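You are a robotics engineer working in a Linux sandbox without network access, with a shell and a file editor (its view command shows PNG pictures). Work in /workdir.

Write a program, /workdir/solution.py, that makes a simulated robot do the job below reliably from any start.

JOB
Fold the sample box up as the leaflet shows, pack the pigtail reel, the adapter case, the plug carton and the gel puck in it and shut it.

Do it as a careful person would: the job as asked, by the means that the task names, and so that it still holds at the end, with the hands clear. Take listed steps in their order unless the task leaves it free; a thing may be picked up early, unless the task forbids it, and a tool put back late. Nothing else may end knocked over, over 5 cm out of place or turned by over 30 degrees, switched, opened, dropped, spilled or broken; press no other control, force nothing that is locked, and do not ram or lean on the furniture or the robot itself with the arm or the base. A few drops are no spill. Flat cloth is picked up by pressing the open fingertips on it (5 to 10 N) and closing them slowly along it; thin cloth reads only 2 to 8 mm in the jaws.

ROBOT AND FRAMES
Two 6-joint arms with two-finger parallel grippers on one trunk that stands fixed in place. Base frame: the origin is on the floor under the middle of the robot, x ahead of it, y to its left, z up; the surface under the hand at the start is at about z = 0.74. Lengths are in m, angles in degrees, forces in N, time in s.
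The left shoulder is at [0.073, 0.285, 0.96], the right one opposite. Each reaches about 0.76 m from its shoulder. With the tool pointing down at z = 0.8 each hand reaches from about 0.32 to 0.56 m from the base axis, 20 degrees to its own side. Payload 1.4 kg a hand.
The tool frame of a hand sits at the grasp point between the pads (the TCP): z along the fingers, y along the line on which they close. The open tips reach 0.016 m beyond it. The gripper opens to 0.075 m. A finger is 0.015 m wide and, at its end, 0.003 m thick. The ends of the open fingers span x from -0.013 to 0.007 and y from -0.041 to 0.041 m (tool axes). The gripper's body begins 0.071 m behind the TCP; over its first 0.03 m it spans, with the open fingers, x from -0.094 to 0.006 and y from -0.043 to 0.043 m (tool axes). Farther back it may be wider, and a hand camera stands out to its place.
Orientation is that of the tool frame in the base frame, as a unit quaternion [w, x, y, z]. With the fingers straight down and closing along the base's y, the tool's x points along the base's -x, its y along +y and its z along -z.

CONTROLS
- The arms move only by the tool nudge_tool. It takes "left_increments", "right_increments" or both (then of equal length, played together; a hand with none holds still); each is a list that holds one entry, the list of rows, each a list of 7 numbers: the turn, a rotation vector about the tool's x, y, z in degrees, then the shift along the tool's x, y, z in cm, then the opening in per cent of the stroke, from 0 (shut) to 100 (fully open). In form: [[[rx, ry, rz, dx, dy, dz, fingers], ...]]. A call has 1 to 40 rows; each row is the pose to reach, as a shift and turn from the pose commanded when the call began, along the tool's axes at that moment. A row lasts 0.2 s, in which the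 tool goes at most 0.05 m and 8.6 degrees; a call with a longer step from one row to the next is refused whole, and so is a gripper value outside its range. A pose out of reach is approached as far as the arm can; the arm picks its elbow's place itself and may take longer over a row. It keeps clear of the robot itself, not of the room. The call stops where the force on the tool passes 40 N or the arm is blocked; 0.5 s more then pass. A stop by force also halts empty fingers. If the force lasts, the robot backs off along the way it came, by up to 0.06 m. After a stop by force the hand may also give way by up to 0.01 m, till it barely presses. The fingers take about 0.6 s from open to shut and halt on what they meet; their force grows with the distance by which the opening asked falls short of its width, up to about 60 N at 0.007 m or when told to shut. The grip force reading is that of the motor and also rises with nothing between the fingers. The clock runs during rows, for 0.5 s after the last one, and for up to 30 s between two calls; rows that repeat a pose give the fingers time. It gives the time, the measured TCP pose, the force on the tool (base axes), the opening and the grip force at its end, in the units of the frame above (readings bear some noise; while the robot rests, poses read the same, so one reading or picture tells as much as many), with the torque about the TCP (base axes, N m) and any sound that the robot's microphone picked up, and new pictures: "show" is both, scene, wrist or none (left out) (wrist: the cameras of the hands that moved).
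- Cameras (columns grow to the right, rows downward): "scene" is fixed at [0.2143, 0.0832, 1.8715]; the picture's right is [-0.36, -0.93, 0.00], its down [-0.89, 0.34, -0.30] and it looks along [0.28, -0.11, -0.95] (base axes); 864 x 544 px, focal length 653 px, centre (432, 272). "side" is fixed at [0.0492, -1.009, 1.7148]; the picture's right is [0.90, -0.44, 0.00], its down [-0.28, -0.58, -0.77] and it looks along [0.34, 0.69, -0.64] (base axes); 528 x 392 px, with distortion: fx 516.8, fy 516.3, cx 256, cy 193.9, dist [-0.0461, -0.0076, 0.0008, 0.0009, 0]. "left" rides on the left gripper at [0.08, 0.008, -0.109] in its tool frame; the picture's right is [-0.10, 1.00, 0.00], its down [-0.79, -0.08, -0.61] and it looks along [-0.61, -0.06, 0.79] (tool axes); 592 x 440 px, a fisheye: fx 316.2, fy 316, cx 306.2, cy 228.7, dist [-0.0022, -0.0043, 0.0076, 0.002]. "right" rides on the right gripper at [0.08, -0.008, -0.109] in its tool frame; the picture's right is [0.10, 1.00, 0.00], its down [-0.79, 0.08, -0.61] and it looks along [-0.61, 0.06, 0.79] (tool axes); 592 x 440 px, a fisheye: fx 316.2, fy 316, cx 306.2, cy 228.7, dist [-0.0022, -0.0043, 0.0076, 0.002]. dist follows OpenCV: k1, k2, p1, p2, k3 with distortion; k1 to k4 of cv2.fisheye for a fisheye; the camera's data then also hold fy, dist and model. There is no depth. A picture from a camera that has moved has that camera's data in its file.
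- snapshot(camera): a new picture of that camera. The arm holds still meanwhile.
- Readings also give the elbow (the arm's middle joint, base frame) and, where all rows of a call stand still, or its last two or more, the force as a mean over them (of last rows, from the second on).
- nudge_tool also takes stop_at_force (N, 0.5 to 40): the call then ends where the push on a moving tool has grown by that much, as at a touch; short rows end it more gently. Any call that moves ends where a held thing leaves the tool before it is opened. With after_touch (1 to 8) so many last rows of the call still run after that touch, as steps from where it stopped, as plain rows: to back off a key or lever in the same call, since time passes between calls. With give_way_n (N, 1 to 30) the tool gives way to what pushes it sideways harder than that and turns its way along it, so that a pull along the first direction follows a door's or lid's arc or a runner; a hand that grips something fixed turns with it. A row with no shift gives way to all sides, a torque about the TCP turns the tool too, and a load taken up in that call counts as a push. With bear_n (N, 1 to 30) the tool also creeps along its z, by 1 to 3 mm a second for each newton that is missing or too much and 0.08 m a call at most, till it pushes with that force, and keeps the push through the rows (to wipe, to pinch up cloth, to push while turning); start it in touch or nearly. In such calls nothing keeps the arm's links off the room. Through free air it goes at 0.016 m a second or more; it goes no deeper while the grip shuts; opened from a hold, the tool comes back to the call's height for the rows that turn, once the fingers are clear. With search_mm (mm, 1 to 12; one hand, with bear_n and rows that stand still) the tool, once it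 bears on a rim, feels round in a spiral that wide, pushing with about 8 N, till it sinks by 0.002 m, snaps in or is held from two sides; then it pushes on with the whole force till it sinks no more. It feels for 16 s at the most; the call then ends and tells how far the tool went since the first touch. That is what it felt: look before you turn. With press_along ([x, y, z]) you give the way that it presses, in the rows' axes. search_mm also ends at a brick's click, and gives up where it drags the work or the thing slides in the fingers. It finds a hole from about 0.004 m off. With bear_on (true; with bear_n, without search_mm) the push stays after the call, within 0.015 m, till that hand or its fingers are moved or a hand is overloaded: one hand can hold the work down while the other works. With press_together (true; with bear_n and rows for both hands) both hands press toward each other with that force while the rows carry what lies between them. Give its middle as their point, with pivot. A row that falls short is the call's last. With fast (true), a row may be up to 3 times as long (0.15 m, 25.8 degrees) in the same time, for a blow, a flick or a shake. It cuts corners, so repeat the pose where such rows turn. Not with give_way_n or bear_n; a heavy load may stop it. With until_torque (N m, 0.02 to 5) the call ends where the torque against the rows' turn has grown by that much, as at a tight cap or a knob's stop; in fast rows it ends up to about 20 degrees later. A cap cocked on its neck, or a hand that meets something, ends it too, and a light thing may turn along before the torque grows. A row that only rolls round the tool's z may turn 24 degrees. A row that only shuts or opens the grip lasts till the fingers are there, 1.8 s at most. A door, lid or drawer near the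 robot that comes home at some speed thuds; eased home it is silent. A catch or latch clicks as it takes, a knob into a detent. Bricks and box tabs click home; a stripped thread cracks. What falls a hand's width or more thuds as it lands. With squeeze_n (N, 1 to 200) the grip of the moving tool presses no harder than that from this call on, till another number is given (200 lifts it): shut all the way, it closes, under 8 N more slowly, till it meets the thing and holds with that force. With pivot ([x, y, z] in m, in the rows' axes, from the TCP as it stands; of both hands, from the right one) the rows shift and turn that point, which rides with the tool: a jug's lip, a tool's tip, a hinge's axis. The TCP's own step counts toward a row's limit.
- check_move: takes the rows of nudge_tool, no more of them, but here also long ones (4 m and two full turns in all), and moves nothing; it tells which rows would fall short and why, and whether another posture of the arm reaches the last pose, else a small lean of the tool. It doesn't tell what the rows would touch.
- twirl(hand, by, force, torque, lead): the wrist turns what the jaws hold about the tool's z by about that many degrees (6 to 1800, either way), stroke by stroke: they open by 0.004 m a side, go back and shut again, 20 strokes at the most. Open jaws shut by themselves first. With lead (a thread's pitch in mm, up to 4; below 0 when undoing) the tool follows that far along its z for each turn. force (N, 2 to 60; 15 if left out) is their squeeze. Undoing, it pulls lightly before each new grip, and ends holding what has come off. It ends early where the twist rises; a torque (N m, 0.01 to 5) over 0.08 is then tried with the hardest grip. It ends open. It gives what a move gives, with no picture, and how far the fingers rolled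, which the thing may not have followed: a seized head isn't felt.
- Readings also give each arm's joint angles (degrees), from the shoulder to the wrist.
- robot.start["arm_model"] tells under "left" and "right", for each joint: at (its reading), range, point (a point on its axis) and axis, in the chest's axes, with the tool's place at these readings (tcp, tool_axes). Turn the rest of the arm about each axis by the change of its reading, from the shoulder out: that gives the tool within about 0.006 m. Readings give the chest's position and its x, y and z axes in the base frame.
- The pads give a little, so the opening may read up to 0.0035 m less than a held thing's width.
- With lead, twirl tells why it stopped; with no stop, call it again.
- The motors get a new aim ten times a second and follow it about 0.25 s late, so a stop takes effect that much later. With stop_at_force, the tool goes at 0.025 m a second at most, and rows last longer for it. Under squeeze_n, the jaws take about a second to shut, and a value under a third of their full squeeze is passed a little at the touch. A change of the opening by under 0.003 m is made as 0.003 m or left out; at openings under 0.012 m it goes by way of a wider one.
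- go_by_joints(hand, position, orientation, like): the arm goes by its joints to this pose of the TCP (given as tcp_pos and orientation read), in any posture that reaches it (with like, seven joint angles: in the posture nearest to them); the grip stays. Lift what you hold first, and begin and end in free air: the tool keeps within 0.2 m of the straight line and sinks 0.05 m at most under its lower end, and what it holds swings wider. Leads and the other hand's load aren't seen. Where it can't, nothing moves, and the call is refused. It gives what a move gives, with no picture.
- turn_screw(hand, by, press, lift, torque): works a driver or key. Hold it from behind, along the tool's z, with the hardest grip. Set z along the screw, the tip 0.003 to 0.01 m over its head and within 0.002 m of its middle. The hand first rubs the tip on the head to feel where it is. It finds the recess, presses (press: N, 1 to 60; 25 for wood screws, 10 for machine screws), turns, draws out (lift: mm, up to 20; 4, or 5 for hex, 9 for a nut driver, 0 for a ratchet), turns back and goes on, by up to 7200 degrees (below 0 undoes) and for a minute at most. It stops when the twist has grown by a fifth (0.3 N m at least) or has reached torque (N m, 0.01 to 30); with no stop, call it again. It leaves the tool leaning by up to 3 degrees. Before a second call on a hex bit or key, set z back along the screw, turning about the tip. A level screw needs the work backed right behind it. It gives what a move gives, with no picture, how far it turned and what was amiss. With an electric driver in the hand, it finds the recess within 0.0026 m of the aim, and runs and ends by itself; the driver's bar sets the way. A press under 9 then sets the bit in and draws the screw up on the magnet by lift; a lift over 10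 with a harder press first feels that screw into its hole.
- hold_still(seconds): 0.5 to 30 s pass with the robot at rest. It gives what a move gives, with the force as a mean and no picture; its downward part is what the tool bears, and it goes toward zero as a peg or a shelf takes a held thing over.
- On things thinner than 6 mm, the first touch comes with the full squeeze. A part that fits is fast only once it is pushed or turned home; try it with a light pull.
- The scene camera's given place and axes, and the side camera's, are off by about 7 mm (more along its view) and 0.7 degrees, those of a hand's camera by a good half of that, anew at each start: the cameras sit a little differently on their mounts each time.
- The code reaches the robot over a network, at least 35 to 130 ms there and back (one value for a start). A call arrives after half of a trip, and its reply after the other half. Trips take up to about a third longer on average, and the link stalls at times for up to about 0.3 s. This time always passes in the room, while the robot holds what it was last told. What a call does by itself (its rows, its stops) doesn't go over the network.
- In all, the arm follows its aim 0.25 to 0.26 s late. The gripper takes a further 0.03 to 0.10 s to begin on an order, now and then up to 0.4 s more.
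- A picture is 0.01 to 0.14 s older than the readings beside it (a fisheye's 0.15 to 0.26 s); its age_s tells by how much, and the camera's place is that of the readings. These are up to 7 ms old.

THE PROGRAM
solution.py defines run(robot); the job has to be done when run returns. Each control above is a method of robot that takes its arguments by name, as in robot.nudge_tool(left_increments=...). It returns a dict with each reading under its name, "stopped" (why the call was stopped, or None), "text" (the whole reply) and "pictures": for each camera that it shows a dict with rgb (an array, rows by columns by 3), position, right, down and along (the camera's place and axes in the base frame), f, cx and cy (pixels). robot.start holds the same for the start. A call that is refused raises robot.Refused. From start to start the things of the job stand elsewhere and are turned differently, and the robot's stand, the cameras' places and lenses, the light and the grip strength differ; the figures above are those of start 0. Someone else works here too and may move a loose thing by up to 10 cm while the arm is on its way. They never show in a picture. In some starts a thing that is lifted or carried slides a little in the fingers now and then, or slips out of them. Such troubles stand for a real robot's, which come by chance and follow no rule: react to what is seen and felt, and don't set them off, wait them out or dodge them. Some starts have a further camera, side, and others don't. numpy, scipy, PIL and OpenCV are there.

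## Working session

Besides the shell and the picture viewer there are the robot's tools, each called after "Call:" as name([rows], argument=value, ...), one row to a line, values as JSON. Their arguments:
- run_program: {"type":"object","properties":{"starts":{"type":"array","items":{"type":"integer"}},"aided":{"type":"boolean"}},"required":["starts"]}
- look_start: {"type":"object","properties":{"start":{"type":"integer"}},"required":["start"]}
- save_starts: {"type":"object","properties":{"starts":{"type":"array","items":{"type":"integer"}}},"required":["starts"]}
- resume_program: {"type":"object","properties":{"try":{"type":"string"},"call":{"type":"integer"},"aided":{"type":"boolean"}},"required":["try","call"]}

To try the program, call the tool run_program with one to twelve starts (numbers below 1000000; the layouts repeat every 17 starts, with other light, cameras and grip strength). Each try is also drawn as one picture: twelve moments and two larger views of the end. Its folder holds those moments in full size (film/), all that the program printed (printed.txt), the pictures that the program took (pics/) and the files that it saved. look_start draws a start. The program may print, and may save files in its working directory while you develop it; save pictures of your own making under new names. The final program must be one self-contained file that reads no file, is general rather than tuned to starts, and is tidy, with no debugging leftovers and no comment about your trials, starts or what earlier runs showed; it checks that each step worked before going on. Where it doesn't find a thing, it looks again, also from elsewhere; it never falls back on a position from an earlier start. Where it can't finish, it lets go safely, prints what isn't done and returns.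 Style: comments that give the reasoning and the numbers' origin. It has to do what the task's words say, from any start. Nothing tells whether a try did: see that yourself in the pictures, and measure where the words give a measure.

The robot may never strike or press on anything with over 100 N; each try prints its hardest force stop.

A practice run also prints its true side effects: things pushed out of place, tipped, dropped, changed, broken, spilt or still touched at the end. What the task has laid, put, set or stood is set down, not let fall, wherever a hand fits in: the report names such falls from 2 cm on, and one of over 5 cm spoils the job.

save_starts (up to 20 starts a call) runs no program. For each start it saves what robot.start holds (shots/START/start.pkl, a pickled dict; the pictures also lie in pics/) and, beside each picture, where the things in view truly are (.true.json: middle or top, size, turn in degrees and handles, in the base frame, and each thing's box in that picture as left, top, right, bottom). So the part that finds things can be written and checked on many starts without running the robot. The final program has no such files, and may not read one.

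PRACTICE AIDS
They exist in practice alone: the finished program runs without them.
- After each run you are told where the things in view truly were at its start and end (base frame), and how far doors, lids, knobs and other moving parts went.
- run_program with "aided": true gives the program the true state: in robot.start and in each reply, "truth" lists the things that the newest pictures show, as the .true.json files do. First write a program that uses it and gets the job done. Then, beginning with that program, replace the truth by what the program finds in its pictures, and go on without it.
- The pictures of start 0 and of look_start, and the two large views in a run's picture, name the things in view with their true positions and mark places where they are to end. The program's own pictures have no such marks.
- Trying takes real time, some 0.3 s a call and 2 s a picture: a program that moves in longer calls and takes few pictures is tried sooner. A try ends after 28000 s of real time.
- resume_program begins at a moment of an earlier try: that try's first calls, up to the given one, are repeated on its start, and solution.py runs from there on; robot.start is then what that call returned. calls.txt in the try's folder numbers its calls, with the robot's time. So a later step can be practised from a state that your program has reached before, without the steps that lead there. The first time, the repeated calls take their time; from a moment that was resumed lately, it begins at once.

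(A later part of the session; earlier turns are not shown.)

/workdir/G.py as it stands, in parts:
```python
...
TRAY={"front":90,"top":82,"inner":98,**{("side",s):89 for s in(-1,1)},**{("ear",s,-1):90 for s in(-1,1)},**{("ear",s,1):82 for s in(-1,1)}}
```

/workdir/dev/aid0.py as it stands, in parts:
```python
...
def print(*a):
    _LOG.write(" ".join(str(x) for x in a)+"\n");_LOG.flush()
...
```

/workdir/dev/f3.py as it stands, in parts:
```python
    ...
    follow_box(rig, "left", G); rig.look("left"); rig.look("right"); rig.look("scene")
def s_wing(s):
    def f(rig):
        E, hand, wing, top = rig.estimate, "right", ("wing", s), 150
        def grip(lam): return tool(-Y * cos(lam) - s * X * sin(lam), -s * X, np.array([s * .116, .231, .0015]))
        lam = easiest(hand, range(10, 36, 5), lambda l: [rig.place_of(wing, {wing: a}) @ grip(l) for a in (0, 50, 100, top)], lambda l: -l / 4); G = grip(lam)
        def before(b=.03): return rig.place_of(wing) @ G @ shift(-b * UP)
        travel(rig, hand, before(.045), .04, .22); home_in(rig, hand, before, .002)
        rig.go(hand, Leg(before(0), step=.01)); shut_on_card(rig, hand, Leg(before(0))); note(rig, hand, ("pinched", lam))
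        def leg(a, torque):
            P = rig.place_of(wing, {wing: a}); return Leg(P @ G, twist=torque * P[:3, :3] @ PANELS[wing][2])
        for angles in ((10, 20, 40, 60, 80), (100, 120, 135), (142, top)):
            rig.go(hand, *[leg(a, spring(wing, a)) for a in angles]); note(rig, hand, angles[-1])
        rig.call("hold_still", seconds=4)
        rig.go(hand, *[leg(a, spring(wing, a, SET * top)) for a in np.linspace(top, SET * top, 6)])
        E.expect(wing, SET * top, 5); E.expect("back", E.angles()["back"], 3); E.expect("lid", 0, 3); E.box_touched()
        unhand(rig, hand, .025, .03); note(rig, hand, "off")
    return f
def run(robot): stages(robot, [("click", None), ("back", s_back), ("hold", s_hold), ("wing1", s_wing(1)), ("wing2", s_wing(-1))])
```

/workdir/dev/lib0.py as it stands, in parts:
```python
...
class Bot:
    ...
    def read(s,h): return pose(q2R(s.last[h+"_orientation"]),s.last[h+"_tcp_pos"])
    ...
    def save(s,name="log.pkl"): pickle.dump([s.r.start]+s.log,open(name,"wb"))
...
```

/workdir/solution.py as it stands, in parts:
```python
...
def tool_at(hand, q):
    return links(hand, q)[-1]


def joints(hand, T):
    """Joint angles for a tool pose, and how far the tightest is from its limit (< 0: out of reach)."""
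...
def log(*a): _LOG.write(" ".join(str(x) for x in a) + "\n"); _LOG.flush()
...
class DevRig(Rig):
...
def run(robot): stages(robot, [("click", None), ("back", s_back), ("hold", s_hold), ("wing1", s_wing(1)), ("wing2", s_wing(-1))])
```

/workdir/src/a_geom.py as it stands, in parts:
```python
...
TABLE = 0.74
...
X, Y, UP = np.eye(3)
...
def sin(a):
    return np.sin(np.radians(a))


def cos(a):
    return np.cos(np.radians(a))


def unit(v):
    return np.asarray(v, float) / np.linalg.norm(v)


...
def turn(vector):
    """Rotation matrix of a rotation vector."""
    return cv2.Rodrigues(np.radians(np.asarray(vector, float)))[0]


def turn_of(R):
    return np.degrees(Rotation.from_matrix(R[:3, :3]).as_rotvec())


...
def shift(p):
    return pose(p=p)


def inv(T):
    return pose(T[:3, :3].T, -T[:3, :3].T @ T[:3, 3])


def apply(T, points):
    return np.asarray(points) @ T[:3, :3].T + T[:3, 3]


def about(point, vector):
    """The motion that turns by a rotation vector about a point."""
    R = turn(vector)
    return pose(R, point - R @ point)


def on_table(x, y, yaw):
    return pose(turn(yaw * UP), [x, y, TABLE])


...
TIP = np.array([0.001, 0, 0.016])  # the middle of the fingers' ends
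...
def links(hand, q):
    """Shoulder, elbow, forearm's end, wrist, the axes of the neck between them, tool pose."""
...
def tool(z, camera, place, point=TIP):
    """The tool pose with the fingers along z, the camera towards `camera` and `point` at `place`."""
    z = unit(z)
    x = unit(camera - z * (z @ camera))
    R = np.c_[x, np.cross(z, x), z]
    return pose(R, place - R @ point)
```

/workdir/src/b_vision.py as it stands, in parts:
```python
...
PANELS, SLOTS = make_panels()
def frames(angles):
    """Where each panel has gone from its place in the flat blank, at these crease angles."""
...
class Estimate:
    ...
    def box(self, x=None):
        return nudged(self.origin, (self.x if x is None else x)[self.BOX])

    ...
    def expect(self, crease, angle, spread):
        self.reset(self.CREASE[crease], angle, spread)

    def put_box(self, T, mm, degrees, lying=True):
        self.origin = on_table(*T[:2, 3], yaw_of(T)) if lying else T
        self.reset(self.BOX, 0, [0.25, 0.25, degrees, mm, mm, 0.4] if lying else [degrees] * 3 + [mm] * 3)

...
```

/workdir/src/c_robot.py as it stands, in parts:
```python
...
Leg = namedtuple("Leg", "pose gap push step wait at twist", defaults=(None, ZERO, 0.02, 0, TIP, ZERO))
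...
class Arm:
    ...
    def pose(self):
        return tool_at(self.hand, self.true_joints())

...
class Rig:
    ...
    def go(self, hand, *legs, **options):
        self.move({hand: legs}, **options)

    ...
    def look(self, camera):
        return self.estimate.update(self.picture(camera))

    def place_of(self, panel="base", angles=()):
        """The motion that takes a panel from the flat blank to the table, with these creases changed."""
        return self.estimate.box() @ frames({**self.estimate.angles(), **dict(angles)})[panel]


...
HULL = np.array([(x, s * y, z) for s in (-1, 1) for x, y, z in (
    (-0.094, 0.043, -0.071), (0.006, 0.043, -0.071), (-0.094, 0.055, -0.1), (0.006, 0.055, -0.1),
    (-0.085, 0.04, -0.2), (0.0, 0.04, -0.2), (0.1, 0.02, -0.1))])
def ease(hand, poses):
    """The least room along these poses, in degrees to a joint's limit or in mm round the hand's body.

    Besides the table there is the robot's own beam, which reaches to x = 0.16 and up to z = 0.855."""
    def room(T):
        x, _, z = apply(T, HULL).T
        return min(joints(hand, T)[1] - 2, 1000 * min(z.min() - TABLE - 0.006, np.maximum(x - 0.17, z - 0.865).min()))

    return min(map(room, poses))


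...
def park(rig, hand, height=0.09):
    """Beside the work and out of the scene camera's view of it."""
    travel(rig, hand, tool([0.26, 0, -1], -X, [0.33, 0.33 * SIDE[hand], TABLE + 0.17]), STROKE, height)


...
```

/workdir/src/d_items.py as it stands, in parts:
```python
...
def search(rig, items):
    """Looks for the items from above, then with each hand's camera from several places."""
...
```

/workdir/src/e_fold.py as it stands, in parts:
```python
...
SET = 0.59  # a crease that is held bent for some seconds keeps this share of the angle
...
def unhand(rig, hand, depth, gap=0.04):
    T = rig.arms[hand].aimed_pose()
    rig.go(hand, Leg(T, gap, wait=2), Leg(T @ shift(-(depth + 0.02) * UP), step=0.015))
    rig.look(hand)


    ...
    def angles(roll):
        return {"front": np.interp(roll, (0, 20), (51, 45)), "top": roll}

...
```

```bash
cd /workdir; ./lg | cut -c1-240 | tail -n +5
```

```text
wall grip [-0.174  0.    -0.985] [ 0.985 -0.    -0.174] 0.0086
[418] up r tip[  1  89 151] miss[ 1  1 -1][1 0 0] g8.6/60 F[-1  2  5] back=84 lid=0 flap=0 W+=0 W-=0 E++=89 E-+=89 [0.391, -0.051, 0.818] -180.0 84
[422] down r tip[  0 -74  20] miss[ 0 -1 -2][-1  0 -1] g8.6/60 F[2 3 1] back=37 lid=-0 flap=0 W+=0 W-=0 E++=84 E-+=84 [0.393, 0.026, 0.741] 179.0 0
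[425] look right n183 r tip[  9 -65  54] miss[  1   8 -10][ 2 -1 -1] g29.6/0 F[-1  1 -1] box 0.392 0.024 0 y-180 t0 e[-4  0  0]-0 back=37/36 E++=84/84 E-+=84/83
[428] look right n192 r tip[ 53 348 202] miss[-3 -2  0][1 0 0] g74.5/0 F[-1  0  1] box 0.392 0.024 0 y-180 t0 e[-3 -2  0]-0 
[429] look scene n332  box 0.392 0.024 0 y-180 t0 e[-4 -1  0]-0 
=== mark back call 430 t=614
[433] look left n164 l tip[  5 -69  65] miss[0 1 1][1 0 0] g51.0/0 F[0 0 1] box 0.392 0.024 0 y-180 t0 e[-4 -2  0]-1 E+-=90/88 E--=90/88
[436] look left n145 l tip[  5 -74  59] miss[ 1 -2 -3][0 0 0] g51.0/0 F[2 0 1] box 0.392 0.024 0 y-180 t0 e[-4 -2  0]-1 
wall grip [-0.087  0.    -0.996] [ 0.996 -0.    -0.087] 0.0086
[440] look left n74 l tip[ -1 -72  18] miss[ 2  6 -5][ 1 -1  1] g8.6/60 F[ 1  1 11] box 0.439 0.035 1 y127 t1 e[-2 -5 -1]-1 top=83/81 inner=98/98
[442] look right n185 r tip[-228  297  200] miss[ 0 -3  0][0 1 0] g74.5/0 F[0 0 0] box 0.439 0.035 1 y127 t1 e[-2 -3 -1]-1 
[443] look scene n251  box 0.439 0.035 1 y127 t1 e[-3 -4 -1]-1 
=== mark hold call 444 t=630
Traceback (most recent call last):
  File "solution.py", line 1363, in stages
    for n, f in fs: f(rig); rig.mark(n)
                    ~^^^^^
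  File "solution.py", line 1418, in f
    lam = easiest(hand, range(10, 36, 5), lambda l: [rig.place_of(wing, {wing: a}) @ grip(l) for a in (0, 50, 100, top)], lambda l: -l / 4); G = grip(lam)
  File "solution.py", line 779, in easiest
    raise Trouble(f"the {hand} hand can't reach")
<run_path>.Trouble: the right hand can't reach
```

```bash
cd /workdir; cat > t.py <<'EOF'
exec(open('G.py').read())
for back in (37,50):
 for yaw in (110,125,140,155):
  for (x,y) in ((.44,.03),(.48,.03),(.48,-.04),(.51,-.03)):
    B=on_table(x,y,yaw); out=[]
    for s in (-1,1):
        best=[]
        for lam in (0,10,20,30):
                z=-Y*cos(lam)-s*X*sin(lam); G=tool(z,-s*X,np.array([s*.116,.231,.0015]))
                P=[B@frames({**TRAY,"back":back,("wing",s):a})["wing",s]@G for a in (0,40,80,120,150)]
                best.append(round(ease("right",P+[P[0]@shift(-.045*UP)])))
        out.append(best)
    hold=max(ease("left",[B@tool(z,f*np.cross(Y,z),np.array([0,-.073,.022]))]) for z in [turn(a*Y)@-UP for a in (-20,-10,0,10,20)] for f in (1,-1))
    print(back,yaw,x,y,out,round(hold))
EOF
python3 t.py
```

```text
37 110 0.44 0.03 [[-14, -9, -5, 3], [-19, -23, -35, -46]] 45
37 110 0.48 0.03 [[-5, -3, 3, 11], [-19, -23, -28, -36]] 17
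37 110 0.48 -0.04 [[-5, 2, 11, 20], [-19, -23, -28, -36]] -14
37 110 0.51 -0.03 [[-1, 6, 15, 25], [-11, -16, -20, -19]] -19
37 125 0.44 0.03 [[4, 13, 22, 27], [-19, -23, -35, -48]] 52
37 125 0.48 0.03 [[11, 18, 26, 28], [-19, -23, -35, -43]] 39
37 125 0.48 -0.04 [[5, 9, 15, 22], [-19, -23, -35, -43]] 8
37 125 0.51 -0.03 [[11, 15, 21, 27], [-13, -19, -28, -32]] -14
37 140 0.44 0.03 [[11, 12, 16, 22], [-18, -23, -35, -48]] 58
37 140 0.48 0.03 [[19, 20, 23, 23], [-13, -23, -35, -43]] 51
37 140 0.48 -0.04 [[19, 17, 17, 4], [-13, -23, -35, -43]] 29
37 140 0.51 -0.03 [[22, 24, 24, 2], [-11, -16, -28, -33]] 8
37 155 0.44 0.03 [[11, 19, 14, -16], [-13, -23, -35, -48]] 62
37 155 0.48 0.03 [[10, 17, 4, -33], [-6, -16, -28, -39]] 56
37 155 0.48 -0.04 [[-7, 4, -22, -57], [-38, -16, -28, -39]] 48
37 155 0.51 -0.03 [[-4, 6, -33, -81], [-30, -11, -12, -19]] 28
50 110 0.44 0.03 [[12, 12, 14, 19], [19, 20, 5, -11]] 45
50 110 0.48 0.03 [[19, 20, 23, 28], [25, 20, 5, -4]] 17
50 110 0.48 -0.04 [[17, 20, 26, 34], [31, 20, 5, 0]] -14
50 110 0.51 -0.03 [[22, 26, 32, 36], [34, 25, 18, 16]] -19
50 125 0.44 0.03 [[24, 30, 37, 36], [29, 20, 5, -11]] 52
50 125 0.48 0.03 [[32, 39, 45, 32], [34, 20, 5, -11]] 39
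50 125 0.48 -0.04 [[26, 31, 36, 31], [25, 20, 5, -11]] 8
50 125 0.51 -0.03 [[33, 37, 43, 28], [29, 20, 8, 0]] -14
50 140 0.44 0.03 [[31, 33, 37, 20], [21, 20, 5, -11]] 58
50 140 0.48 0.03 [[35, 39, 33, 15], [23, 20, 5, -11]] 51
50 140 0.48 -0.04 [[22, 29, 21, 0], [12, 13, 5, -11]] 29
50 140 0.51 -0.03 [[23, 29, 19, -5], [17, 17, 5, 0]] 8
50 155 0.44 0.03 [[14, 21, 8, -24], [11, 10, 5, -11]] 62
50 155 0.48 0.03 [[12, 18, -9, -47], [4, 14, 5, -5]] 56
50 155 0.48 -0.04 [[-1, 7, -20, -63], [-17, -1, 2, -5]] 48
50 155 0.51 -0.03 [[1, 2, -44, -89], [-16, -3, 7, 1]] 28
```

```bash
cd /workdir; python3 - <<'EOF'
s=open('dev/f3.py').read()
s=s.replace('''        def grip(lam): return''','''        rest = E.angles()["back"]
        def place(a, back=None): return rig.place_of(wing, {wing: a, "back": back or np.interp(a, (0, 50), (rest, 62))})
        def grip(lam): return''')
s=s.replace("[rig.place_of(wing, {wing: a}) @ grip(l) for a in (0, 50, 100, top)]","[place(a) @ grip(l) for a in (0, 25, 50, 100, top)]")
s=s.replace("P = rig.place_of(wing, {wing: a}); return Leg(P @ G, twist=torque * P[:3, :3] @ PANELS[wing][2])","P = place(a); return Leg(P @ G, twist=torque * P[:3, :3] @ PANELS[wing][2] + .1 * E.box()[:3, 0])")
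s=s.replace('''        E.expect(wing, SET * top, 5); E.expect("back", E.angles()["back"], 3)''','''        rig.go(hand, Leg(place(SET * top, rest + 8) @ G))
        E.expect(wing, SET * top, 5); E.expect("back", rest + 5, 5)''')
open('dev/f3.py','w').write(s)
EOF
./mk f3; echo "045_start8 hold" > resume.txt
```

```text
(no output)
```

Call:
resume_program(try="045_start8", call=444, aided=true)

```text
start 8: the program ran to its end; ended at 630 s after 0 calls; force stops 0; side effects: wb box front is still touched; wb box inner is still touched; picture: runs/046_start8/film.png
truly, at the start (base frame, m): sample box middle [0.405, -0.031, 0.741], turned -89.0 degrees; pigtail reel middle [0.48, 0.312, 0.75], turned 4.0 degrees; sample box inside top [0.406, -0.031, 0.743], turned -89.0 degrees; adapter case middle [0.579, -0.227, 0.75], turned -121.0 degrees; plug carton middle [0.269, 0.209, 0.749], turned -17.0 degrees; gel puck middle [0.45, -0.275, 0.749], turned 174.0 degrees; sample box left front ear middle [0.302, 0.082, 0.741], turned to -0.0 degrees (shut 90.0, open 0.0); sample box left side middle [0.403, 0.083, 0.741], turned to 0.0 degrees (shut 90.0, open 0.0); sample box front wall middle [0.305, -0.032, 0.741], turned to -0.0 degrees (shut 90.0, open 0.0); sample box wall top middle [0.279, -0.032, 0.741], turned to -0.0 degrees (shut 90.0, open 0.0); sample box inner wall middle [0.254, -0.032, 0.741], turned to 0.0 degrees (shut 90.0, open 0.0); sample box left back ear middle [0.502, 0.084, 0.741], turned to 0.0 degrees (shut 90.0, open 0.0); sample box back wall middle [0.504, -0.03, 0.741], turned to -0.0 degrees (shut 90.0, open 0.0); sample box right front ear middle [0.304, -0.146, 0.741], turned to -0.0 degrees (shut 90.0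, open 0.0); sample box left lid wing middle [0.6, 0.076, 0.741], turned to 0.0 degrees (shut 90.0, open 0.0); sample box right side middle [0.406, -0.145, 0.741], turned to 0.0 degrees (shut 90.0, open 0.0)
truly, at the end (base frame, m): sample box middle [0.439, 0.035, 0.742], turned 127.0 degrees; pigtail reel middle [0.355, 0.446, 0.75], turned 17.0 degrees; sample box inside top [0.437, 0.034, 0.744], turned 127.0 degrees; adapter case middle [0.453, -0.444, 0.75], turned 179.0 degrees; plug carton middle [0.461, 0.48, 0.749], turned 0.0 degrees; gel puck middle [0.366, -0.446, 0.749], turned 83.0 degrees; sample box inner wall middle [0.495, 0.078, 0.765], turned to 98.0 degrees (shut 90.0, open 0.0); sample box front wall middle [0.5, 0.082, 0.764], turned to 89.5 degrees (shut 90.0, open 0.0); sample box wall top middle [0.497, 0.08, 0.787], turned to 82.6 degrees (shut 90.0, open 0.0); sample box right front ear middle [0.459, 0.13, 0.765], turned to 89.6 degrees (shut 90.0, open 0.0); sample box left side middle [0.494, -0.038, 0.765], turned to 88.9 degrees (shut 90.0, open 0.0); sample box right side middle [0.383, 0.109, 0.765], turned to 88.9 degrees (shut 90.0, open 0.0); sample box left back ear middle [0.419, -0.064, 0.766], turned to 84.0 degrees (shut 90.0, open 0.0); sample box right back ear middle [0.338, 0.042, 0.766], turned to 84.0 degrees (shut 90.0, open 0.0); sample box back wall middle [0.363, -0.022, 0.757], turned to 36.7 degrees (shut 90.0, open 0.0); sample box left lid wing middle [0.365, -0.152, 0.815], turned to 0.3 degrees (shut 90.0, open 0.0)
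truly, parts that move: sample box left front ear turns from 90 (shut) to 0 (open) degrees: -0 at the start, -0 to -0 on the way, -0 at the end; sample box left side turns from 90 (shut) to 0 (open) degrees: 0 at the start, 0 to 88.9 on the way, 88.9 at the end; sample box front wall turns from 90 (shut) to 0 (open) degrees: -0 at the start, -0 to 90.5 on the way, 89.5 at the end; sample box wall top turns from 90 (shut) to 0 (open) degrees: -0 at the start, -0 to 82.8 on the way, 82.6 at the end; sample box inner wall turns from 90 (shut) to 0 (open) degrees: 0 at the start, 0 to 98.7 on the way, 98 at the end; sample box left back ear turns from 90 (shut) to 0 (open) degrees: 0 at the start, 0 to 89 on the way, 84 at the end; sample box back wall turns from 90 (shut) to 0 (open) degrees: -0 at the start, -0.1 to 83.9 on the way, 36.7 at the end; sample box right front ear turns from 90 (shut) to 0 (open) degrees: -0 at the start, -0 to 90 on the way, 89.6 at the end
```

```bash
cd /workdir; ./lg | cut -c1-240
```

```text
Traceback (most recent call last):
  File "solution.py", line 1363, in stages
    for n, f in fs: f(rig); rig.mark(n)
                    ~^^^^^
  File "solution.py", line 1420, in f
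    lam = easiest(hand, range(10, 36, 5), lambda l: [place(a) @ grip(l) for a in (0, 25, 50, 100, top)], lambda l: -l / 4); G = grip(lam)
  File "solution.py", line 779, in easiest
    raise Trouble(f"the {hand} hand can't reach")
<run_path>.Trouble: the right hand can't reach
```

```bash
cd /workdir; cat > dry.py <<'EOF'
# python3 dry.py : plays solution.py from resume.txt on a make-believe robot, to catch reach errors
import os,sys; os.makedirs('/tmp/dry',exist_ok=True); os.chdir('/tmp/dry'); open('log.txt','w').close()
exec(open('/workdir/solution.py').read())
def call(self,control,**a):
    self.n+=1
    for h,arm in self.arms.items():
        arm.reading=tool_at(h,arm.aim); arm.gap_read=arm.gap or 0.0025
        if h+"_increments" in a:
            self.rows=getattr(self,"rows",0)+len(a[h+"_increments"][0])
    return dict(self.reply,stopped=None,text="")
DevRig.call=call; DevRig.picture=lambda self,*a:None; DevRig.look=lambda self,c:dict.fromkeys(PANELS,30)
DevRig.mark=lambda self,n:log("mark",n,self.n,self.rows)
_e=easiest
def easiest(hand,options,poses_of,cost=lambda o:0):
    try: r=_e(hand,options,poses_of,cost)
    except Trouble:
        b=max(options,key=lambda o:ease(hand,poses_of(o))); log("best",b,[(round(ease(hand,[T])),np.round(joints(hand,T)[0]).astype(int).tolist()) for T in poses_of(b)]); raise
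    log("easiest",hand,r,round(ease(hand,poses_of(r)))); return r
exec(open('/workdir/dryx.py').read())
class R: start={"time":9}
run(R); print("".join(l for l in open('log.txt') if not l.startswith("["))[-3000:])
EOF
touch dryx.py; python3 dry.py
```

```text
best 10 [(-23, [92, 19, 139, -5, 138, -42]), (47, [79, 15, 118, 25, 120, -25]), (36, [66, 26, 91, 50, 105, -10]), (39, [53, 21, 95, 47, 93, 26]), (50, [44, 9, 117, 31, 84, 66])]
Traceback (most recent call last):
  File "<string>", line 1363, in stages
  File "<string>", line 1420, in f
  File "/workdir/dry.py", line 15, in easiest
    try: r=_e(hand,options,poses_of,cost)
           ~~^^^^^^^^^^^^^^^^^^^^^^^^^^^^
  File "<string>", line 779, in easiest
Trouble: the right hand can't reach
```

```bash
cd /workdir; cat > t.py <<'EOF'
exec(open('G.py').read())
for tilt in (15,25):
 for yaw in (125,135,145,155):
  for (x,y) in ((.40,.03),(.44,.03),(.44,.07)):
    B0=on_table(x,y,yaw); B=B0@about(-.078*Y,tilt*X); out=[]
    for s in (-1,1):
        best=[]
        for lam in (10,20,30):
                z=-Y*cos(lam)-s*X*sin(lam); G=tool(z,-s*X,np.array([s*.116,.231,.0015]))
                P=[B@frames({**TRAY,"back":38,("wing",s):a})["wing",s]@G for a in (0,40,80,120,150)]
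                best.append(round(ease("right",P+[P[0]@shift(-.045*UP)])))
        out.append(best)
    hold=max((round(ease("left",[C@tool(z,f*np.cross(Y,z),np.array([0,-.073,.022])) for C in (B,B0,on_table(.39,.03,180),on_table(.44,.05,190))])),a,f) for a in (-30,-20,-10,0,10,20,30) for z in [turn(a*Y)@-UP] for f in (1,-1))
    print(tilt,yaw,x,y,out,hold)
EOF
python3 t.py
```

```text
15 125 0.4 0.03 [[32, 36, 24], [38, 25, 10]] (48, 30, -1)
15 125 0.44 0.03 [[40, 35, 21], [43, 29, 13]] (48, 30, -1)
15 125 0.44 0.07 [[40, 34, 20], [41, 24, 5]] (48, 30, -1)
15 135 0.4 0.03 [[39, 34, 21], [40, 34, 21]] (53, 20, -1)
15 135 0.44 0.03 [[45, 31, 16], [43, 34, 20]] (48, 30, -1)
15 135 0.44 0.07 [[46, 30, 15], [46, 31, 16]] (48, 30, -1)
15 145 0.4 0.03 [[36, 22, 7], [30, 35, 25]] (59, 20, -1)
15 145 0.44 0.03 [[34, 18, 0], [31, 34, 24]] (54, 20, -1)
15 145 0.44 0.07 [[39, 22, 2], [39, 35, 20]] (54, 20, -1)
15 155 0.4 0.03 [[24, 6, -15], [20, 22, 22]] (59, 20, -1)
15 155 0.44 0.03 [[19, -3, -28], [22, 22, 18]] (59, 20, -1)
15 155 0.44 0.07 [[24, 3, -27], [27, 30, 17]] (59, 20, -1)
25 125 0.4 0.03 [[27, 14, -1], [21, 5, -15]] (48, 30, -1)
25 125 0.44 0.03 [[25, 9, -10], [20, 2, -23]] (42, 30, -1)
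25 125 0.44 0.07 [[23, 6, -22], [14, -15, -42]] (40, 30, -1)
25 135 0.4 0.03 [[25, 10, -6], [25, 11, -5]] (48, 30, -1)
25 135 0.44 0.03 [[21, 3, -23], [24, 8, -12]] (48, 30, -1)
25 135 0.44 0.07 [[19, -1, -24], [20, 0, -22]] (48, 30, -1)
25 145 0.4 0.03 [[19, 3, -21], [28, 14, 0]] (57, 20, -1)
25 145 0.44 0.03 [[13, -13, -36], [26, 12, -4]] (49, 20, -1)
25 145 0.44 0.07 [[13, -15, -45], [23, 7, -21]] (48, 30, -1)
25 155 0.4 0.03 [[7, -20, -38], [27, 14, 0]] (59, 20, -1)
25 155 0.44 0.03 [[-7, -39, -74], [23, 9, -7]] (59, 20, -1)
25 155 0.44 0.07 [[-9, -48, -84], [23, 7, -15]] (58, 20, -1)
```

```bash
cd /workdir; python3 - <<'EOF'
s=open('dev/f3.py').read()
s=s.replace('''def s_wing(s):''','''def s_tilt(rig):
    E = rig.estimate; goal = on_table(.41, .03, 135); G = rig.G; start = E.box()
    tilted = goal @ about(-.078 * Y, 15 * X)
    rig.go("left", Leg(start @ G), Leg(goal @ G), Leg(tilted @ G, push=-3 * UP, step=.005))
    E.put_box(rig.arms["left"].pose() @ inv(G), 4, 2, lying=False); E.expect("back", 38, 3); rig.look("left"); rig.look("right"); rig.look("scene")
def s_wing(s):''')
s=s.replace('''"back": back or np.interp(a, (0, 50), (rest, 62))})''','''"back": rest})''').replace(" + .1 * E.box()[:3, 0])",")").replace('''        rig.go(hand, Leg(place(SET * top, rest + 8) @ G))\n''','').replace("rest + 5, 5","rest, 3")
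s=s.replace('("hold", s_hold),','("hold", s_hold), ("tilt", s_tilt),')
open('dev/f3.py','w').write(s)
EOF
./mk f3; python3 dry.py
```

```text
mark tilt 445 7
easiest right 35 14
mark wing1 460 91
easiest right 35 12
mark wing2 475 173
```

Call:
resume_program(try="045_start8", call=444, aided=true)

```text
start 8: the program ran to its end; ended at 641 s after 8 calls; force stops 0; side effects: wb box front is still touched; wb box inner is still touched; picture: runs/047_start8/film.png
truly, at the start (base frame, m): sample box middle [0.405, -0.031, 0.741], turned -89.0 degrees; pigtail reel middle [0.48, 0.312, 0.75], turned 4.0 degrees; sample box inside top [0.406, -0.031, 0.743], turned -89.0 degrees; adapter case middle [0.579, -0.227, 0.75], turned -121.0 degrees; plug carton middle [0.269, 0.209, 0.749], turned -17.0 degrees; gel puck middle [0.45, -0.275, 0.749], turned 174.0 degrees; sample box left front ear middle [0.302, 0.082, 0.741], turned to -0.0 degrees (shut 90.0, open 0.0); sample box left side middle [0.403, 0.083, 0.741], turned to 0.0 degrees (shut 90.0, open 0.0); sample box front wall middle [0.305, -0.032, 0.741], turned to -0.0 degrees (shut 90.0, open 0.0); sample box wall top middle [0.279, -0.032, 0.741], turned to -0.0 degrees (shut 90.0, open 0.0); sample box inner wall middle [0.254, -0.032, 0.741], turned to 0.0 degrees (shut 90.0, open 0.0); sample box left back ear middle [0.502, 0.084, 0.741], turned to 0.0 degrees (shut 90.0, open 0.0); sample box back wall middle [0.504, -0.03, 0.741], turned to -0.0 degrees (shut 90.0, open 0.0); sample box right front ear middle [0.304, -0.146, 0.741], turned to -0.0 degrees (shut 90.0, open 0.0); sample box left lid wing middle [0.6, 0.076, 0.741], turned to 0.0 degrees (shut 90.0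, open 0.0); sample box right side middle [0.406, -0.145, 0.741], turned to 0.0 degrees (shut 90.0, open 0.0)
truly, at the end (base frame, m): sample box middle [0.406, 0.039, 0.762], turned 134.0 degrees; pigtail reel middle [0.355, 0.446, 0.75], turned 17.0 degrees; sample box inside top [0.406, 0.038, 0.764], turned 134.0 degrees; adapter case middle [0.453, -0.444, 0.75], turned 179.0 degrees; plug carton middle [0.461, 0.48, 0.749], turned 0.0 degrees; gel puck middle [0.366, -0.446, 0.749], turned 83.0 degrees; sample box inner wall middle [0.46, 0.09, 0.766], turned to 98.0 degrees (shut 90.0, open 0.0); sample box front wall middle [0.465, 0.094, 0.763], turned to 89.5 degrees (shut 90.0, open 0.0); sample box wall top middle [0.467, 0.096, 0.786], turned to 82.6 degrees (shut 90.0, open 0.0); sample box right front ear middle [0.419, 0.138, 0.764], turned to 89.6 degrees (shut 90.0, open 0.0); sample box right lid wing middle [0.221, 0.007, 0.869], turned to 0.0 degrees (shut 90.0, open 0.0); sample box left side middle [0.474, -0.024, 0.784], turned to 88.9 degrees (shut 90.0, open 0.0); sample box right side middle [0.348, 0.11, 0.784], turned to 88.9 degrees (shut 90.0, open 0.0); sample box lid flap middle [0.249, -0.111, 0.931], turned to 0.4 degrees (shut 90.0, open 0.0); sample box lid middle [0.295, -0.067, 0.867], turned to -1.7 degrees (shut 90.0, open 0.0); sample box left back ear middle [0.404, -0.056, 0.805], turned to 82.9 degrees (shut 90.0, open 0.0)
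truly, parts that move: sample box left front ear turns from 90 (shut) to 0 (open) degrees: -0 at the start, -0 to -0 on the way, -0 at the end; sample box left side turns from 90 (shut) to 0 (open) degrees: 0 at the start, 0 to 88.9 on the way, 88.9 at the end; sample box front wall turns from 90 (shut) to 0 (open) degrees: -0 at the start, -0 to 89.5 on the way, 89.5 at the end; sample box wall top turns from 90 (shut) to 0 (open) degrees: -0 at the start, -0 to 82.6 on the way, 82.6 at the end; sample box inner wall turns from 90 (shut) to 0 (open) degrees: 0 at the start, 0 to 98 on the way, 98 at the end; sample box left back ear turns from 90 (shut) to 0 (open) degrees: 0 at the start, 0 to 84 on the way, 82.9 at the end; sample box back wall turns from 90 (shut) to 0 (open) degrees: -0 at the start, -0 to 36.7 on the way, 36.7 at the end; sample box right front ear turns from 90 (shut) to 0 (open) degrees: -0 at the start, -0 to 89.6 on the way, 89.6 at the end
```

```bash
cd /workdir; ./lg | cut -c1-240
```

```text
[447] look left n68 l tip[ -2 -72  21] miss[ 1 -2 -3][0 0 0] g8.6/60 F[1 2 3] box 0.414 0.036 20 y136 t14 e[-2 -2 -3]-1 front=90/89 top=83/81 inner=98/98 back=37/39 S+=89/88 E+-=90/88 E++=84/83 S-=89/89 E--=90/88 E-+=84/83
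[449] look right n139 r tip[-201  345   99] miss[-1 -2  0][0 1 0] g74.5/0 F[ 0 -1  0] box 0.414 0.036 20 y136 t14 e[-2 -3 -2]-1 back=37/36
[450] look scene n295  box 0.414 0.036 20 y136 t14 e[-3 -4 -1]-1 
=== mark tilt call 451 t=636
[452] !! None ["right hand out of reach, approached as far as the arm can: row 19 (row 19: the arm would meet the robot's body; short by 0.004 m and 1.0 degrees)"]
Traceback (most recent call last):
  File "solution.py", line 1363, in stages
    for n, f in fs: f(rig); rig.mark(n)
                    ~^^^^^
  File "solution.py", line 1427, in f
    travel(rig, hand, before(.045), .04, .22); home_in(rig, hand, before, .002)
    ~~~~~~^^^^^^^^^^^^^^^^^^^^^^^^^^^^^^^^^^^
  File "solution.py", line 793, in travel
    rig.go(hand, up, Leg(joints(hand, raised(T))[0], gap, step=0.04), Leg(T, step=0.025))
    ~~~~~~^^^^^^^^^^^^^^^^^^^^^^^^^^^^^^^^^^^^^^^^^^^^^^^^^^^^^^^^^^^^^^^^^^^^^^^^^^^^^^^
  File "solution.py", line 738, in go
    self.move({hand: legs}, **options)
    ~~~~~~~~~^^^^^^^^^^^^^^^^^^^^^^^^^
  File "solution.py", line 729, in move
    raise Trouble(reply["stopped"] or "an arm fell short of its pose")
<run_path>.Trouble: an arm fell short of its pose
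```

```bash
cd /workdir; python3 - <<'EOF'
from PIL import Image
im=Image.open('runs/047_start8/film.png'); print(im.size); w,h=im.size
im.crop((0,int(h*0.58),w,h)).save('pics/m.png')
EOF
```

```text
(1280, 1000)
```

View /workdir/pics/m.png

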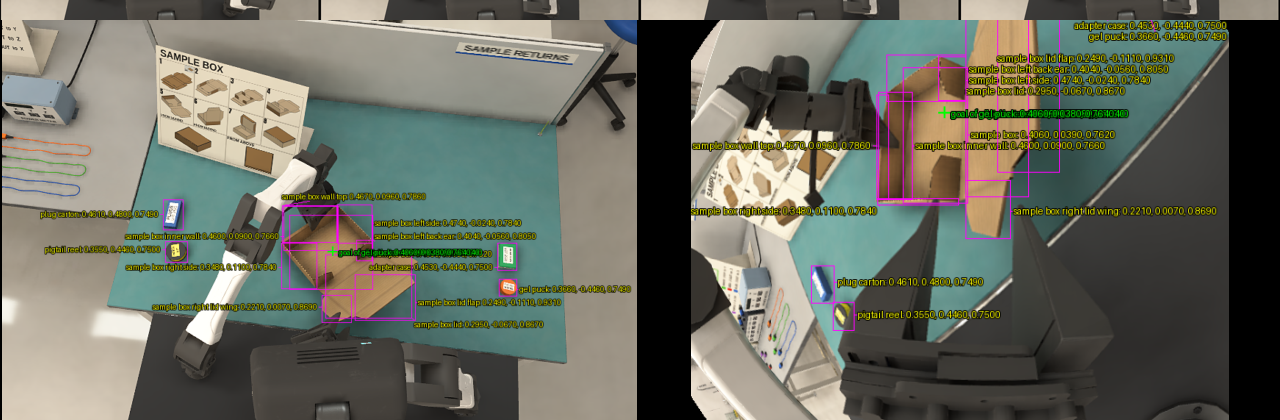

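```bash
cd /workdir; cat > dev/p1.py <<'EOF'
def run(robot):
    rig = DevRig(robot); out = []
    park(rig, "left")
    for hand in ("right",):
        arm = rig.arms[hand]
        for z in (0.8, 0.88, 0.96, 1.02):
            for y in (-0.12, -0.05, 0.02):
                for name, zz, cam in (("down,cam+x", -UP, unit([.3, -1, 0])), ("out", unit([.6, 0, -1]), unit([.3, -1, 0])), ("cam-x", -UP, -X)):
                    Ts = [tool(zz, cam, np.array([x, y, z])) for x in np.arange(.34, .05, -.015)]
                    rows = [[np.r_[turn_of(D), 100 * D[:3, 3], 50].tolist() for D in [inv(arm.command) @ T for T in Ts]]]
                    r = robot.check_move(**{hand + "_increments": rows}); t = r["text"]
                    m = re.search(r"row (\d+): the arm would meet", t)
                    if not out: log(t)
                    if m:
                        T = Ts[int(m[1]) - 1]; out.append((T, joints(hand, T)[0])); H = apply(T, HULL); S, E, F, W, *_ = links(hand, joints(hand, T)[0])
                        log(z, y, name, "tip", apply(T, TIP), "hull", H[H[:, 0].argmin()], "W", W, "F", F, "E", E)
                    else: log(z, y, name, t[:150])
EOF
./mk p1
```

```text
(no output)
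```

Call:
run_program(starts=[8], aided=true)

```text
start 8: the program ran to its end; ended at 4 s after 37 calls; force stops 0; side effects: none; picture: runs/048_start8/film.png
truly, at the start (base frame, m): sample box middle [0.405, -0.031, 0.741], turned -89.0 degrees; pigtail reel middle [0.48, 0.312, 0.75], turned 4.0 degrees; sample box inside top [0.406, -0.031, 0.743], turned -89.0 degrees; adapter case middle [0.579, -0.227, 0.75], turned -121.0 degrees; plug carton middle [0.269, 0.209, 0.749], turned -17.0 degrees; gel puck middle [0.45, -0.275, 0.749], turned 174.0 degrees; sample box left front ear middle [0.302, 0.082, 0.741], turned to -0.0 degrees (shut 90.0, open 0.0); sample box left side middle [0.403, 0.083, 0.741], turned to 0.0 degrees (shut 90.0, open 0.0); sample box front wall middle [0.305, -0.032, 0.741], turned to -0.0 degrees (shut 90.0, open 0.0); sample box wall top middle [0.279, -0.032, 0.741], turned to -0.0 degrees (shut 90.0, open 0.0); sample box inner wall middle [0.254, -0.032, 0.741], turned to 0.0 degrees (shut 90.0, open 0.0); sample box left back ear middle [0.502, 0.084, 0.741], turned to 0.0 degrees (shut 90.0, open 0.0); sample box back wall middle [0.504, -0.03, 0.741], turned to -0.0 degrees (shut 90.0, open 0.0); sample box right front ear middle [0.304, -0.146, 0.741], turned to -0.0 degrees (shut 90.0, open 0.0); sample box left lid wing middle [0.6, 0.076, 0.741], turned to 0.0 degrees (shut 90.0, open 0.0); sample box right side middle [0.406, -0.145, 0.741], turned to 0.0 degrees (shut 90.0, open 0.0)
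truly, at the end (base frame, m): sample box middle [0.405, -0.031, 0.741], turned -89.0 degrees; pigtail reel middle [0.48, 0.312, 0.75], turned 4.0 degrees; sample box inside top [0.406, -0.031, 0.743], turned -89.0 degrees; adapter case middle [0.579, -0.227, 0.75], turned -121.0 degrees; plug carton middle [0.269, 0.209, 0.749], turned -17.0 degrees; gel puck middle [0.45, -0.275, 0.749], turned 174.0 degrees; sample box left front ear middle [0.302, 0.082, 0.741], turned to -0.0 degrees (shut 90.0, open 0.0); sample box left side middle [0.403, 0.083, 0.741], turned to 0.0 degrees (shut 90.0, open 0.0); sample box left back ear middle [0.502, 0.084, 0.741], turned to 0.0 degrees (shut 90.0, open 0.0); sample box right front ear middle [0.304, -0.146, 0.741], turned to -0.0 degrees (shut 90.0, open 0.0); sample box front wall middle [0.305, -0.032, 0.741], turned to -0.0 degrees (shut 90.0, open 0.0); sample box wall top middle [0.279, -0.032, 0.741], turned to -0.0 degrees (shut 90.0, open 0.0); leaflet middle [0.732, 0.349, 0.873], turned -101.0 degrees; sample box right side middle [0.406, -0.145, 0.741], turned to 0.0 degrees (shut 90.0, open 0.0); sample box inner wall middle [0.254, -0.032, 0.741], turned to 0.0 degrees (shut 90.0, open 0.0); sample box left lid wing middle [0.6, 0.076, 0.741], turned to 0.0 degrees (shut 90.0, open 0.0)
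truly, parts that move: sample box left front ear turns from 90 (shut) to 0 (open) degrees: -0 at the start, -0 to -0 on the way, -0 at the end; sample box left side turns from 90 (shut) to 0 (open) degrees: 0 at the start, 0 to 0 on the way, 0 at the end; sample box front wall turns from 90 (shut) to 0 (open) degrees: -0 at the start, -0 to -0 on the way, -0 at the end; sample box wall top turns from 90 (shut) to 0 (open) degrees: -0 at the start, -0 to -0 on the way, -0 at the end; sample box inner wall turns from 90 (shut) to 0 (open) degrees: 0 at the start, 0 to 0 on the way, 0 at the end; sample box left back ear turns from 90 (shut) to 0 (open) degrees: 0 at the start, 0 to 0 on the way, 0 at the end; sample box back wall turns from 90 (shut) to 0 (open) degrees: -0 at the start, -0 to -0 on the way, -0 at the end; sample box right front ear turns from 90 (shut) to 0 (open) degrees: -0 at the start, -0 to -0 on the way, -0 at the end
```

```bash
cd /workdir; ./lg | cut -c1-200
```

```text
right hand would fall short: row 9, 10, 11, 12, 13, 14, 15, 16, 17, 18, 19, 20 (row 9: the arm would meet the robot's body; short by 0.017 m and 0.0 degrees; no clear posture reaches the last pose fro
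0.8 -0.12 down,cam+x tip [ 0.22 -0.12  0.8 ] hull [ 0.14  -0.045  0.916] W [ 0.207 -0.077  0.982] F [ 0.207 -0.077  1.056] E [ 0.101 -0.238  1.218]
0.8 -0.12 out tip [ 0.265 -0.12   0.8  ] hull [ 0.102 -0.047  0.954] W [ 0.162 -0.076  0.951] F [ 0.154 -0.093  1.022] E [ 0.089 -0.236  1.219]
0.8 -0.12 cam-x tip [ 0.16 -0.12  0.8 ] hull [ 0.061 -0.14   0.916] W [ 0.205 -0.12   0.982] F [ 0.205 -0.12   1.056] E [ 0.086 -0.267  1.223]
0.8 -0.05 down,cam+x tip [ 0.22 -0.05  0.8 ] hull [0.14  0.025 0.916] W [ 0.207 -0.007  0.982] F [ 0.207 -0.007  1.056] E [ 0.115 -0.19   1.203]
0.8 -0.05 out tip [ 0.265 -0.05   0.8  ] hull [0.102 0.023 0.954] W [ 0.162 -0.006  0.951] F [ 0.157 -0.02   1.023] E [ 0.099 -0.186  1.204]
0.8 -0.05 cam-x tip [ 0.16 -0.05  0.8 ] hull [ 0.061 -0.07   0.916] W [ 0.205 -0.05   0.982] F [ 0.205 -0.05   1.056] E [ 0.106 -0.22   1.214]
0.8 0.02 down,cam+x tip [0.22 0.02 0.8 ] hull [0.14  0.095 0.916] W [0.207 0.063 0.982] F [0.207 0.063 1.056] E [ 0.124 -0.142  1.177]
0.8 0.02 out tip [0.265 0.02  0.8  ] hull [0.102 0.093 0.954] W [0.162 0.064 0.951] F [0.158 0.052 1.024] E [ 0.105 -0.139  1.179]
0.8 0.02 cam-x tip [0.16 0.02 0.8 ] hull [0.061 0.    0.916] W [0.205 0.02  0.982] F [0.205 0.02  1.056] E [ 0.118 -0.172  1.195]
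0.88 -0.12 down,cam+x every row is in reach
0.88 -0.12 out tip [ 0.19 -0.12  0.88] hull [ 0.027 -0.047  1.034] W [ 0.087 -0.076  1.031] F [ 0.086 -0.082  1.104] E [ 0.06  -0.303  1.223]
0.88 -0.12 cam-x every row is in reach
0.88 -0.05 down,cam+x tip [ 0.055 -0.05   0.88 ] hull [-0.025  0.025  0.996] W [ 0.042 -0.007  1.062] F [ 0.042 -0.007  1.136] E [ 0.057 -0.244  1.222]
0.88 -0.05 out tip [ 0.19 -0.05  0.88] hull [0.027 0.023 1.034] W [ 0.087 -0.006  1.031] F [ 0.086 -0.01   1.105] E [ 0.066 -0.234  1.22 ]
0.88 -0.05 cam-x every row is in reach
0.88 0.02 down,cam+x every row is in reach
0.88 0.02 out tip [0.19 0.02 0.88] hull [0.027 0.093 1.034] W [0.087 0.064 1.031] F [0.086 0.06  1.105] E [ 0.069 -0.172  1.201]
0.88 0.02 cam-x tip [0.07 0.02 0.88] hull [-0.029  0.     0.996] W [0.115 0.02  1.062] F [0.115 0.02  1.136] E [ 0.074 -0.216  1.216]
0.96 -0.12 down,cam+x every row is in reach
0.96 -0.12 out tip [ 0.115 -0.12   0.96 ] hull [-0.048 -0.047  1.114] W [ 0.012 -0.076  1.111] F [ 0.01  -0.067  1.184] E [ 0.062 -0.311  1.222]
0.96 -0.12 cam-x every row is in reach
0.96 -0.05 down,cam+x tip [ 0.055 -0.05   0.96 ] hull [-0.025  0.025  1.076] W [ 0.042 -0.007  1.142] F [ 0.042 -0.007  1.216] E [ 0.057 -0.259  1.223]
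0.96 -0.05 out tip [ 0.13 -0.05  0.96] hull [-0.033  0.023  1.114] W [ 0.027 -0.006  1.111] F [ 0.026 -0.001  1.184] E [ 0.054 -0.249  1.222]
0.96 -0.05 cam-x every row is in reach
0.96 0.02 down,cam+x right hand would fall short: row 1, 2 (row 1: joint 4 at its end (1 is at the shoulder); short by 0.02 m and 4.0 degrees; another posture of the arm r
0.96 0.02 out tip [0.1  0.02 0.96] hull [-0.063  0.093  1.114] W [-0.003  0.064  1.111] F [-0.005  0.071  1.184] E [ 0.039 -0.177  1.202]
0.96 0.02 cam-x right hand would fall short: row 1, 2, 19, 20 (row 1: joint 4 at its end (1 is at the shoulder); short by 0.024 m and 0.0 degrees; no clear posture re
1.02 -0.12 down,cam+x right hand would fall short: row 1, 2, 3, 4, 5, 6, 7, 9, 11, 12, 13, 14, 15, 16, 17, 18, 19, 20 (row 1: joint 4 at its end (1 is at the shoulder); sho
1.02 -0.12 out tip [ 0.115 -0.12   1.02 ] hull [-0.048 -0.047  1.174] W [ 0.012 -0.076  1.171] F [ 0.01  -0.067  1.244] E [ 0.063 -0.313  1.222]
1.02 -0.12 cam-x right hand would fall short: row 1, 2, 3, 4, 5, 6, 7, 8, 9, 10, 11, 12, 13, 14, 15, 16, 17, 18, 19, 20 (row 1: joint 4 at its end (1 is at the shoulde
1.02 -0.05 down,cam+x right hand would fall short: row 1, 2, 3, 4, 5, 6, 7, 8, 9, 10, 11, 12, 13, 14, 15, 16, 17, 18, 19, 20 (row 1: joint 4 at its end (1 is at the shoulde
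1.02 -0.05 out tip [ 0.13 -0.05  1.02] hull [-0.033  0.023  1.174] W [ 0.027 -0.006  1.171] F [ 0.026 -0.001  1.244] E [ 0.054 -0.251  1.222]
1.02 -0.05 cam-x right hand would fall short: row 1, 2, 3, 4, 5, 6, 7, 8, 9, 10, 11, 12, 13, 17, 18, 19 (row 1: joint 4 at its end (1 is at the shoulder); short by 0.0
1.02 0.02 down,cam+x right hand would fall short: row 1, 2, 3, 4, 5, 6, 7, 8, 9, 10, 11, 12, 13, 14, 15, 16, 17, 18, 19, 20 (row 1: joint 4 at its end (1 is at the shoulde
1.02 0.02 out right hand would fall short: row 16, 17, 18, 19, 20 (row 16: joint 4 at its end (1 is at the shoulder); short by 0.016 m and 0.0 degrees; no clear pos
1.02 0.02 cam-x right hand would fall short: row 1, 2, 3, 4, 5, 6, 7, 8, 9, 10, 11, 12, 13, 14, 15, 16, 17, 18, 19, 20 (row 1: joint 4 at its end (1 is at the shoulde
```

```bash
cd /workdir; python3 - <<'EOF'
s=open('src/c_robot.py').read()
old=s[s.index("    Besides the table there is the robot's own beam"):s.index("    return min(map(room, poses))")]
new='''    Besides the table there are the robot's own beam (up to x = 0.16 and z = 0.86) and its trunk behind x = 0.02."""
    def room(T):
        x, y, z = apply(T, HULL).T
        gaps = z - TABLE - 0.006, np.maximum(x - 0.17, z - 0.87), np.maximum(x - 0.03, abs(y) - 0.13)
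        return min(joints(hand, T)[1] - 2, 1000 * np.min(gaps))

'''
open('src/c_robot.py','w').write(s.replace(old,new))
s=open('t.py').read().replace("(15,25)","(12,18)").replace("((.40,.03),(.44,.03),(.44,.07))","((.44,.03),(.44,-.01),(.47,.03))").replace("(125,135,145,155)","(135,145)")
open('t.py','w').write(s)
EOF
python3 t.py
```

```text
12 135 0.44 0.03 [[38, 38, 22], [-17, -34, -44]] (48, 30, -1)
12 135 0.44 -0.01 [[34, 31, 16], [-17, -34, -44]] (48, 30, -1)
12 135 0.47 0.03 [[43, 35, 18], [13, -4, -14]] (48, 30, -1)
12 145 0.44 0.03 [[35, 23, 4], [3, -20, -37]] (55, 20, -1)
12 145 0.44 -0.01 [[29, 16, -3], [17, -4, -37]] (54, 20, -1)
12 145 0.47 0.03 [[33, 19, -3], [25, 10, -7]] (49, 20, -1)
18 135 0.44 0.03 [[38, 24, 8], [7, -11, -22]] (48, 30, -1)
18 135 0.44 -0.01 [[35, 22, 7], [7, -11, -22]] (48, 30, -1)
18 135 0.47 0.03 [[36, 20, 2], [37, 19, 8]] (48, 30, -1)
18 145 0.44 0.03 [[29, 13, -9], [23, -1, -19]] (53, 20, -1)
18 145 0.44 -0.01 [[24, 8, -12], [23, -1, -19]] (52, 20, -1)
18 145 0.47 0.03 [[26, 5, -20], [35, 27, 11]] (48, 30, -1)
```

```bash
cd /workdir; python3 - <<'EOF'
s=open('dev/f3.py').read()
a,b=s.index("def s_tilt"),s.index("def s_wing")
s=s[:a]+'''def tilt_to(rig, x, y, yaw, tilt):
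    E = rig.estimate; G = rig.G
    rig.go("left", Leg(on_table(x, y, yaw) @ about(-.078 * Y, tilt * X) @ G, push=-3 * UP, step=.008))
    E.put_box(rig.arms["left"].pose() @ inv(G), 4, 2, lying=False); E.expect("back", E.angles()["back"], 3); rig.look("left"); rig.look("right")
'''+s[b:]
s=s.replace('''        rest = E''','''        tilt_to(rig, *((.46, -.01, 152, 16) if s > 0 else (.42, .02, 130, 12)))
        rest = E''').replace('("tilt", s_tilt), ("wing1", s_wing(1)), ("wing2", s_wing(-1))','("wing1", s_wing(-1)), ("wing2", s_wing(1))').replace("range(10, 36, 5)","range(10, 31, 5)").replace("unhand(rig, hand, .025, .03); note","unhand(rig, hand, .06, .03); note")
open('dev/f3.py','w').write(s)
EOF
./mk f3; python3 dry.py
```

```text
easiest right 30 30
mark wing1 460 82
easiest right 30 19
mark wing2 476 170
```

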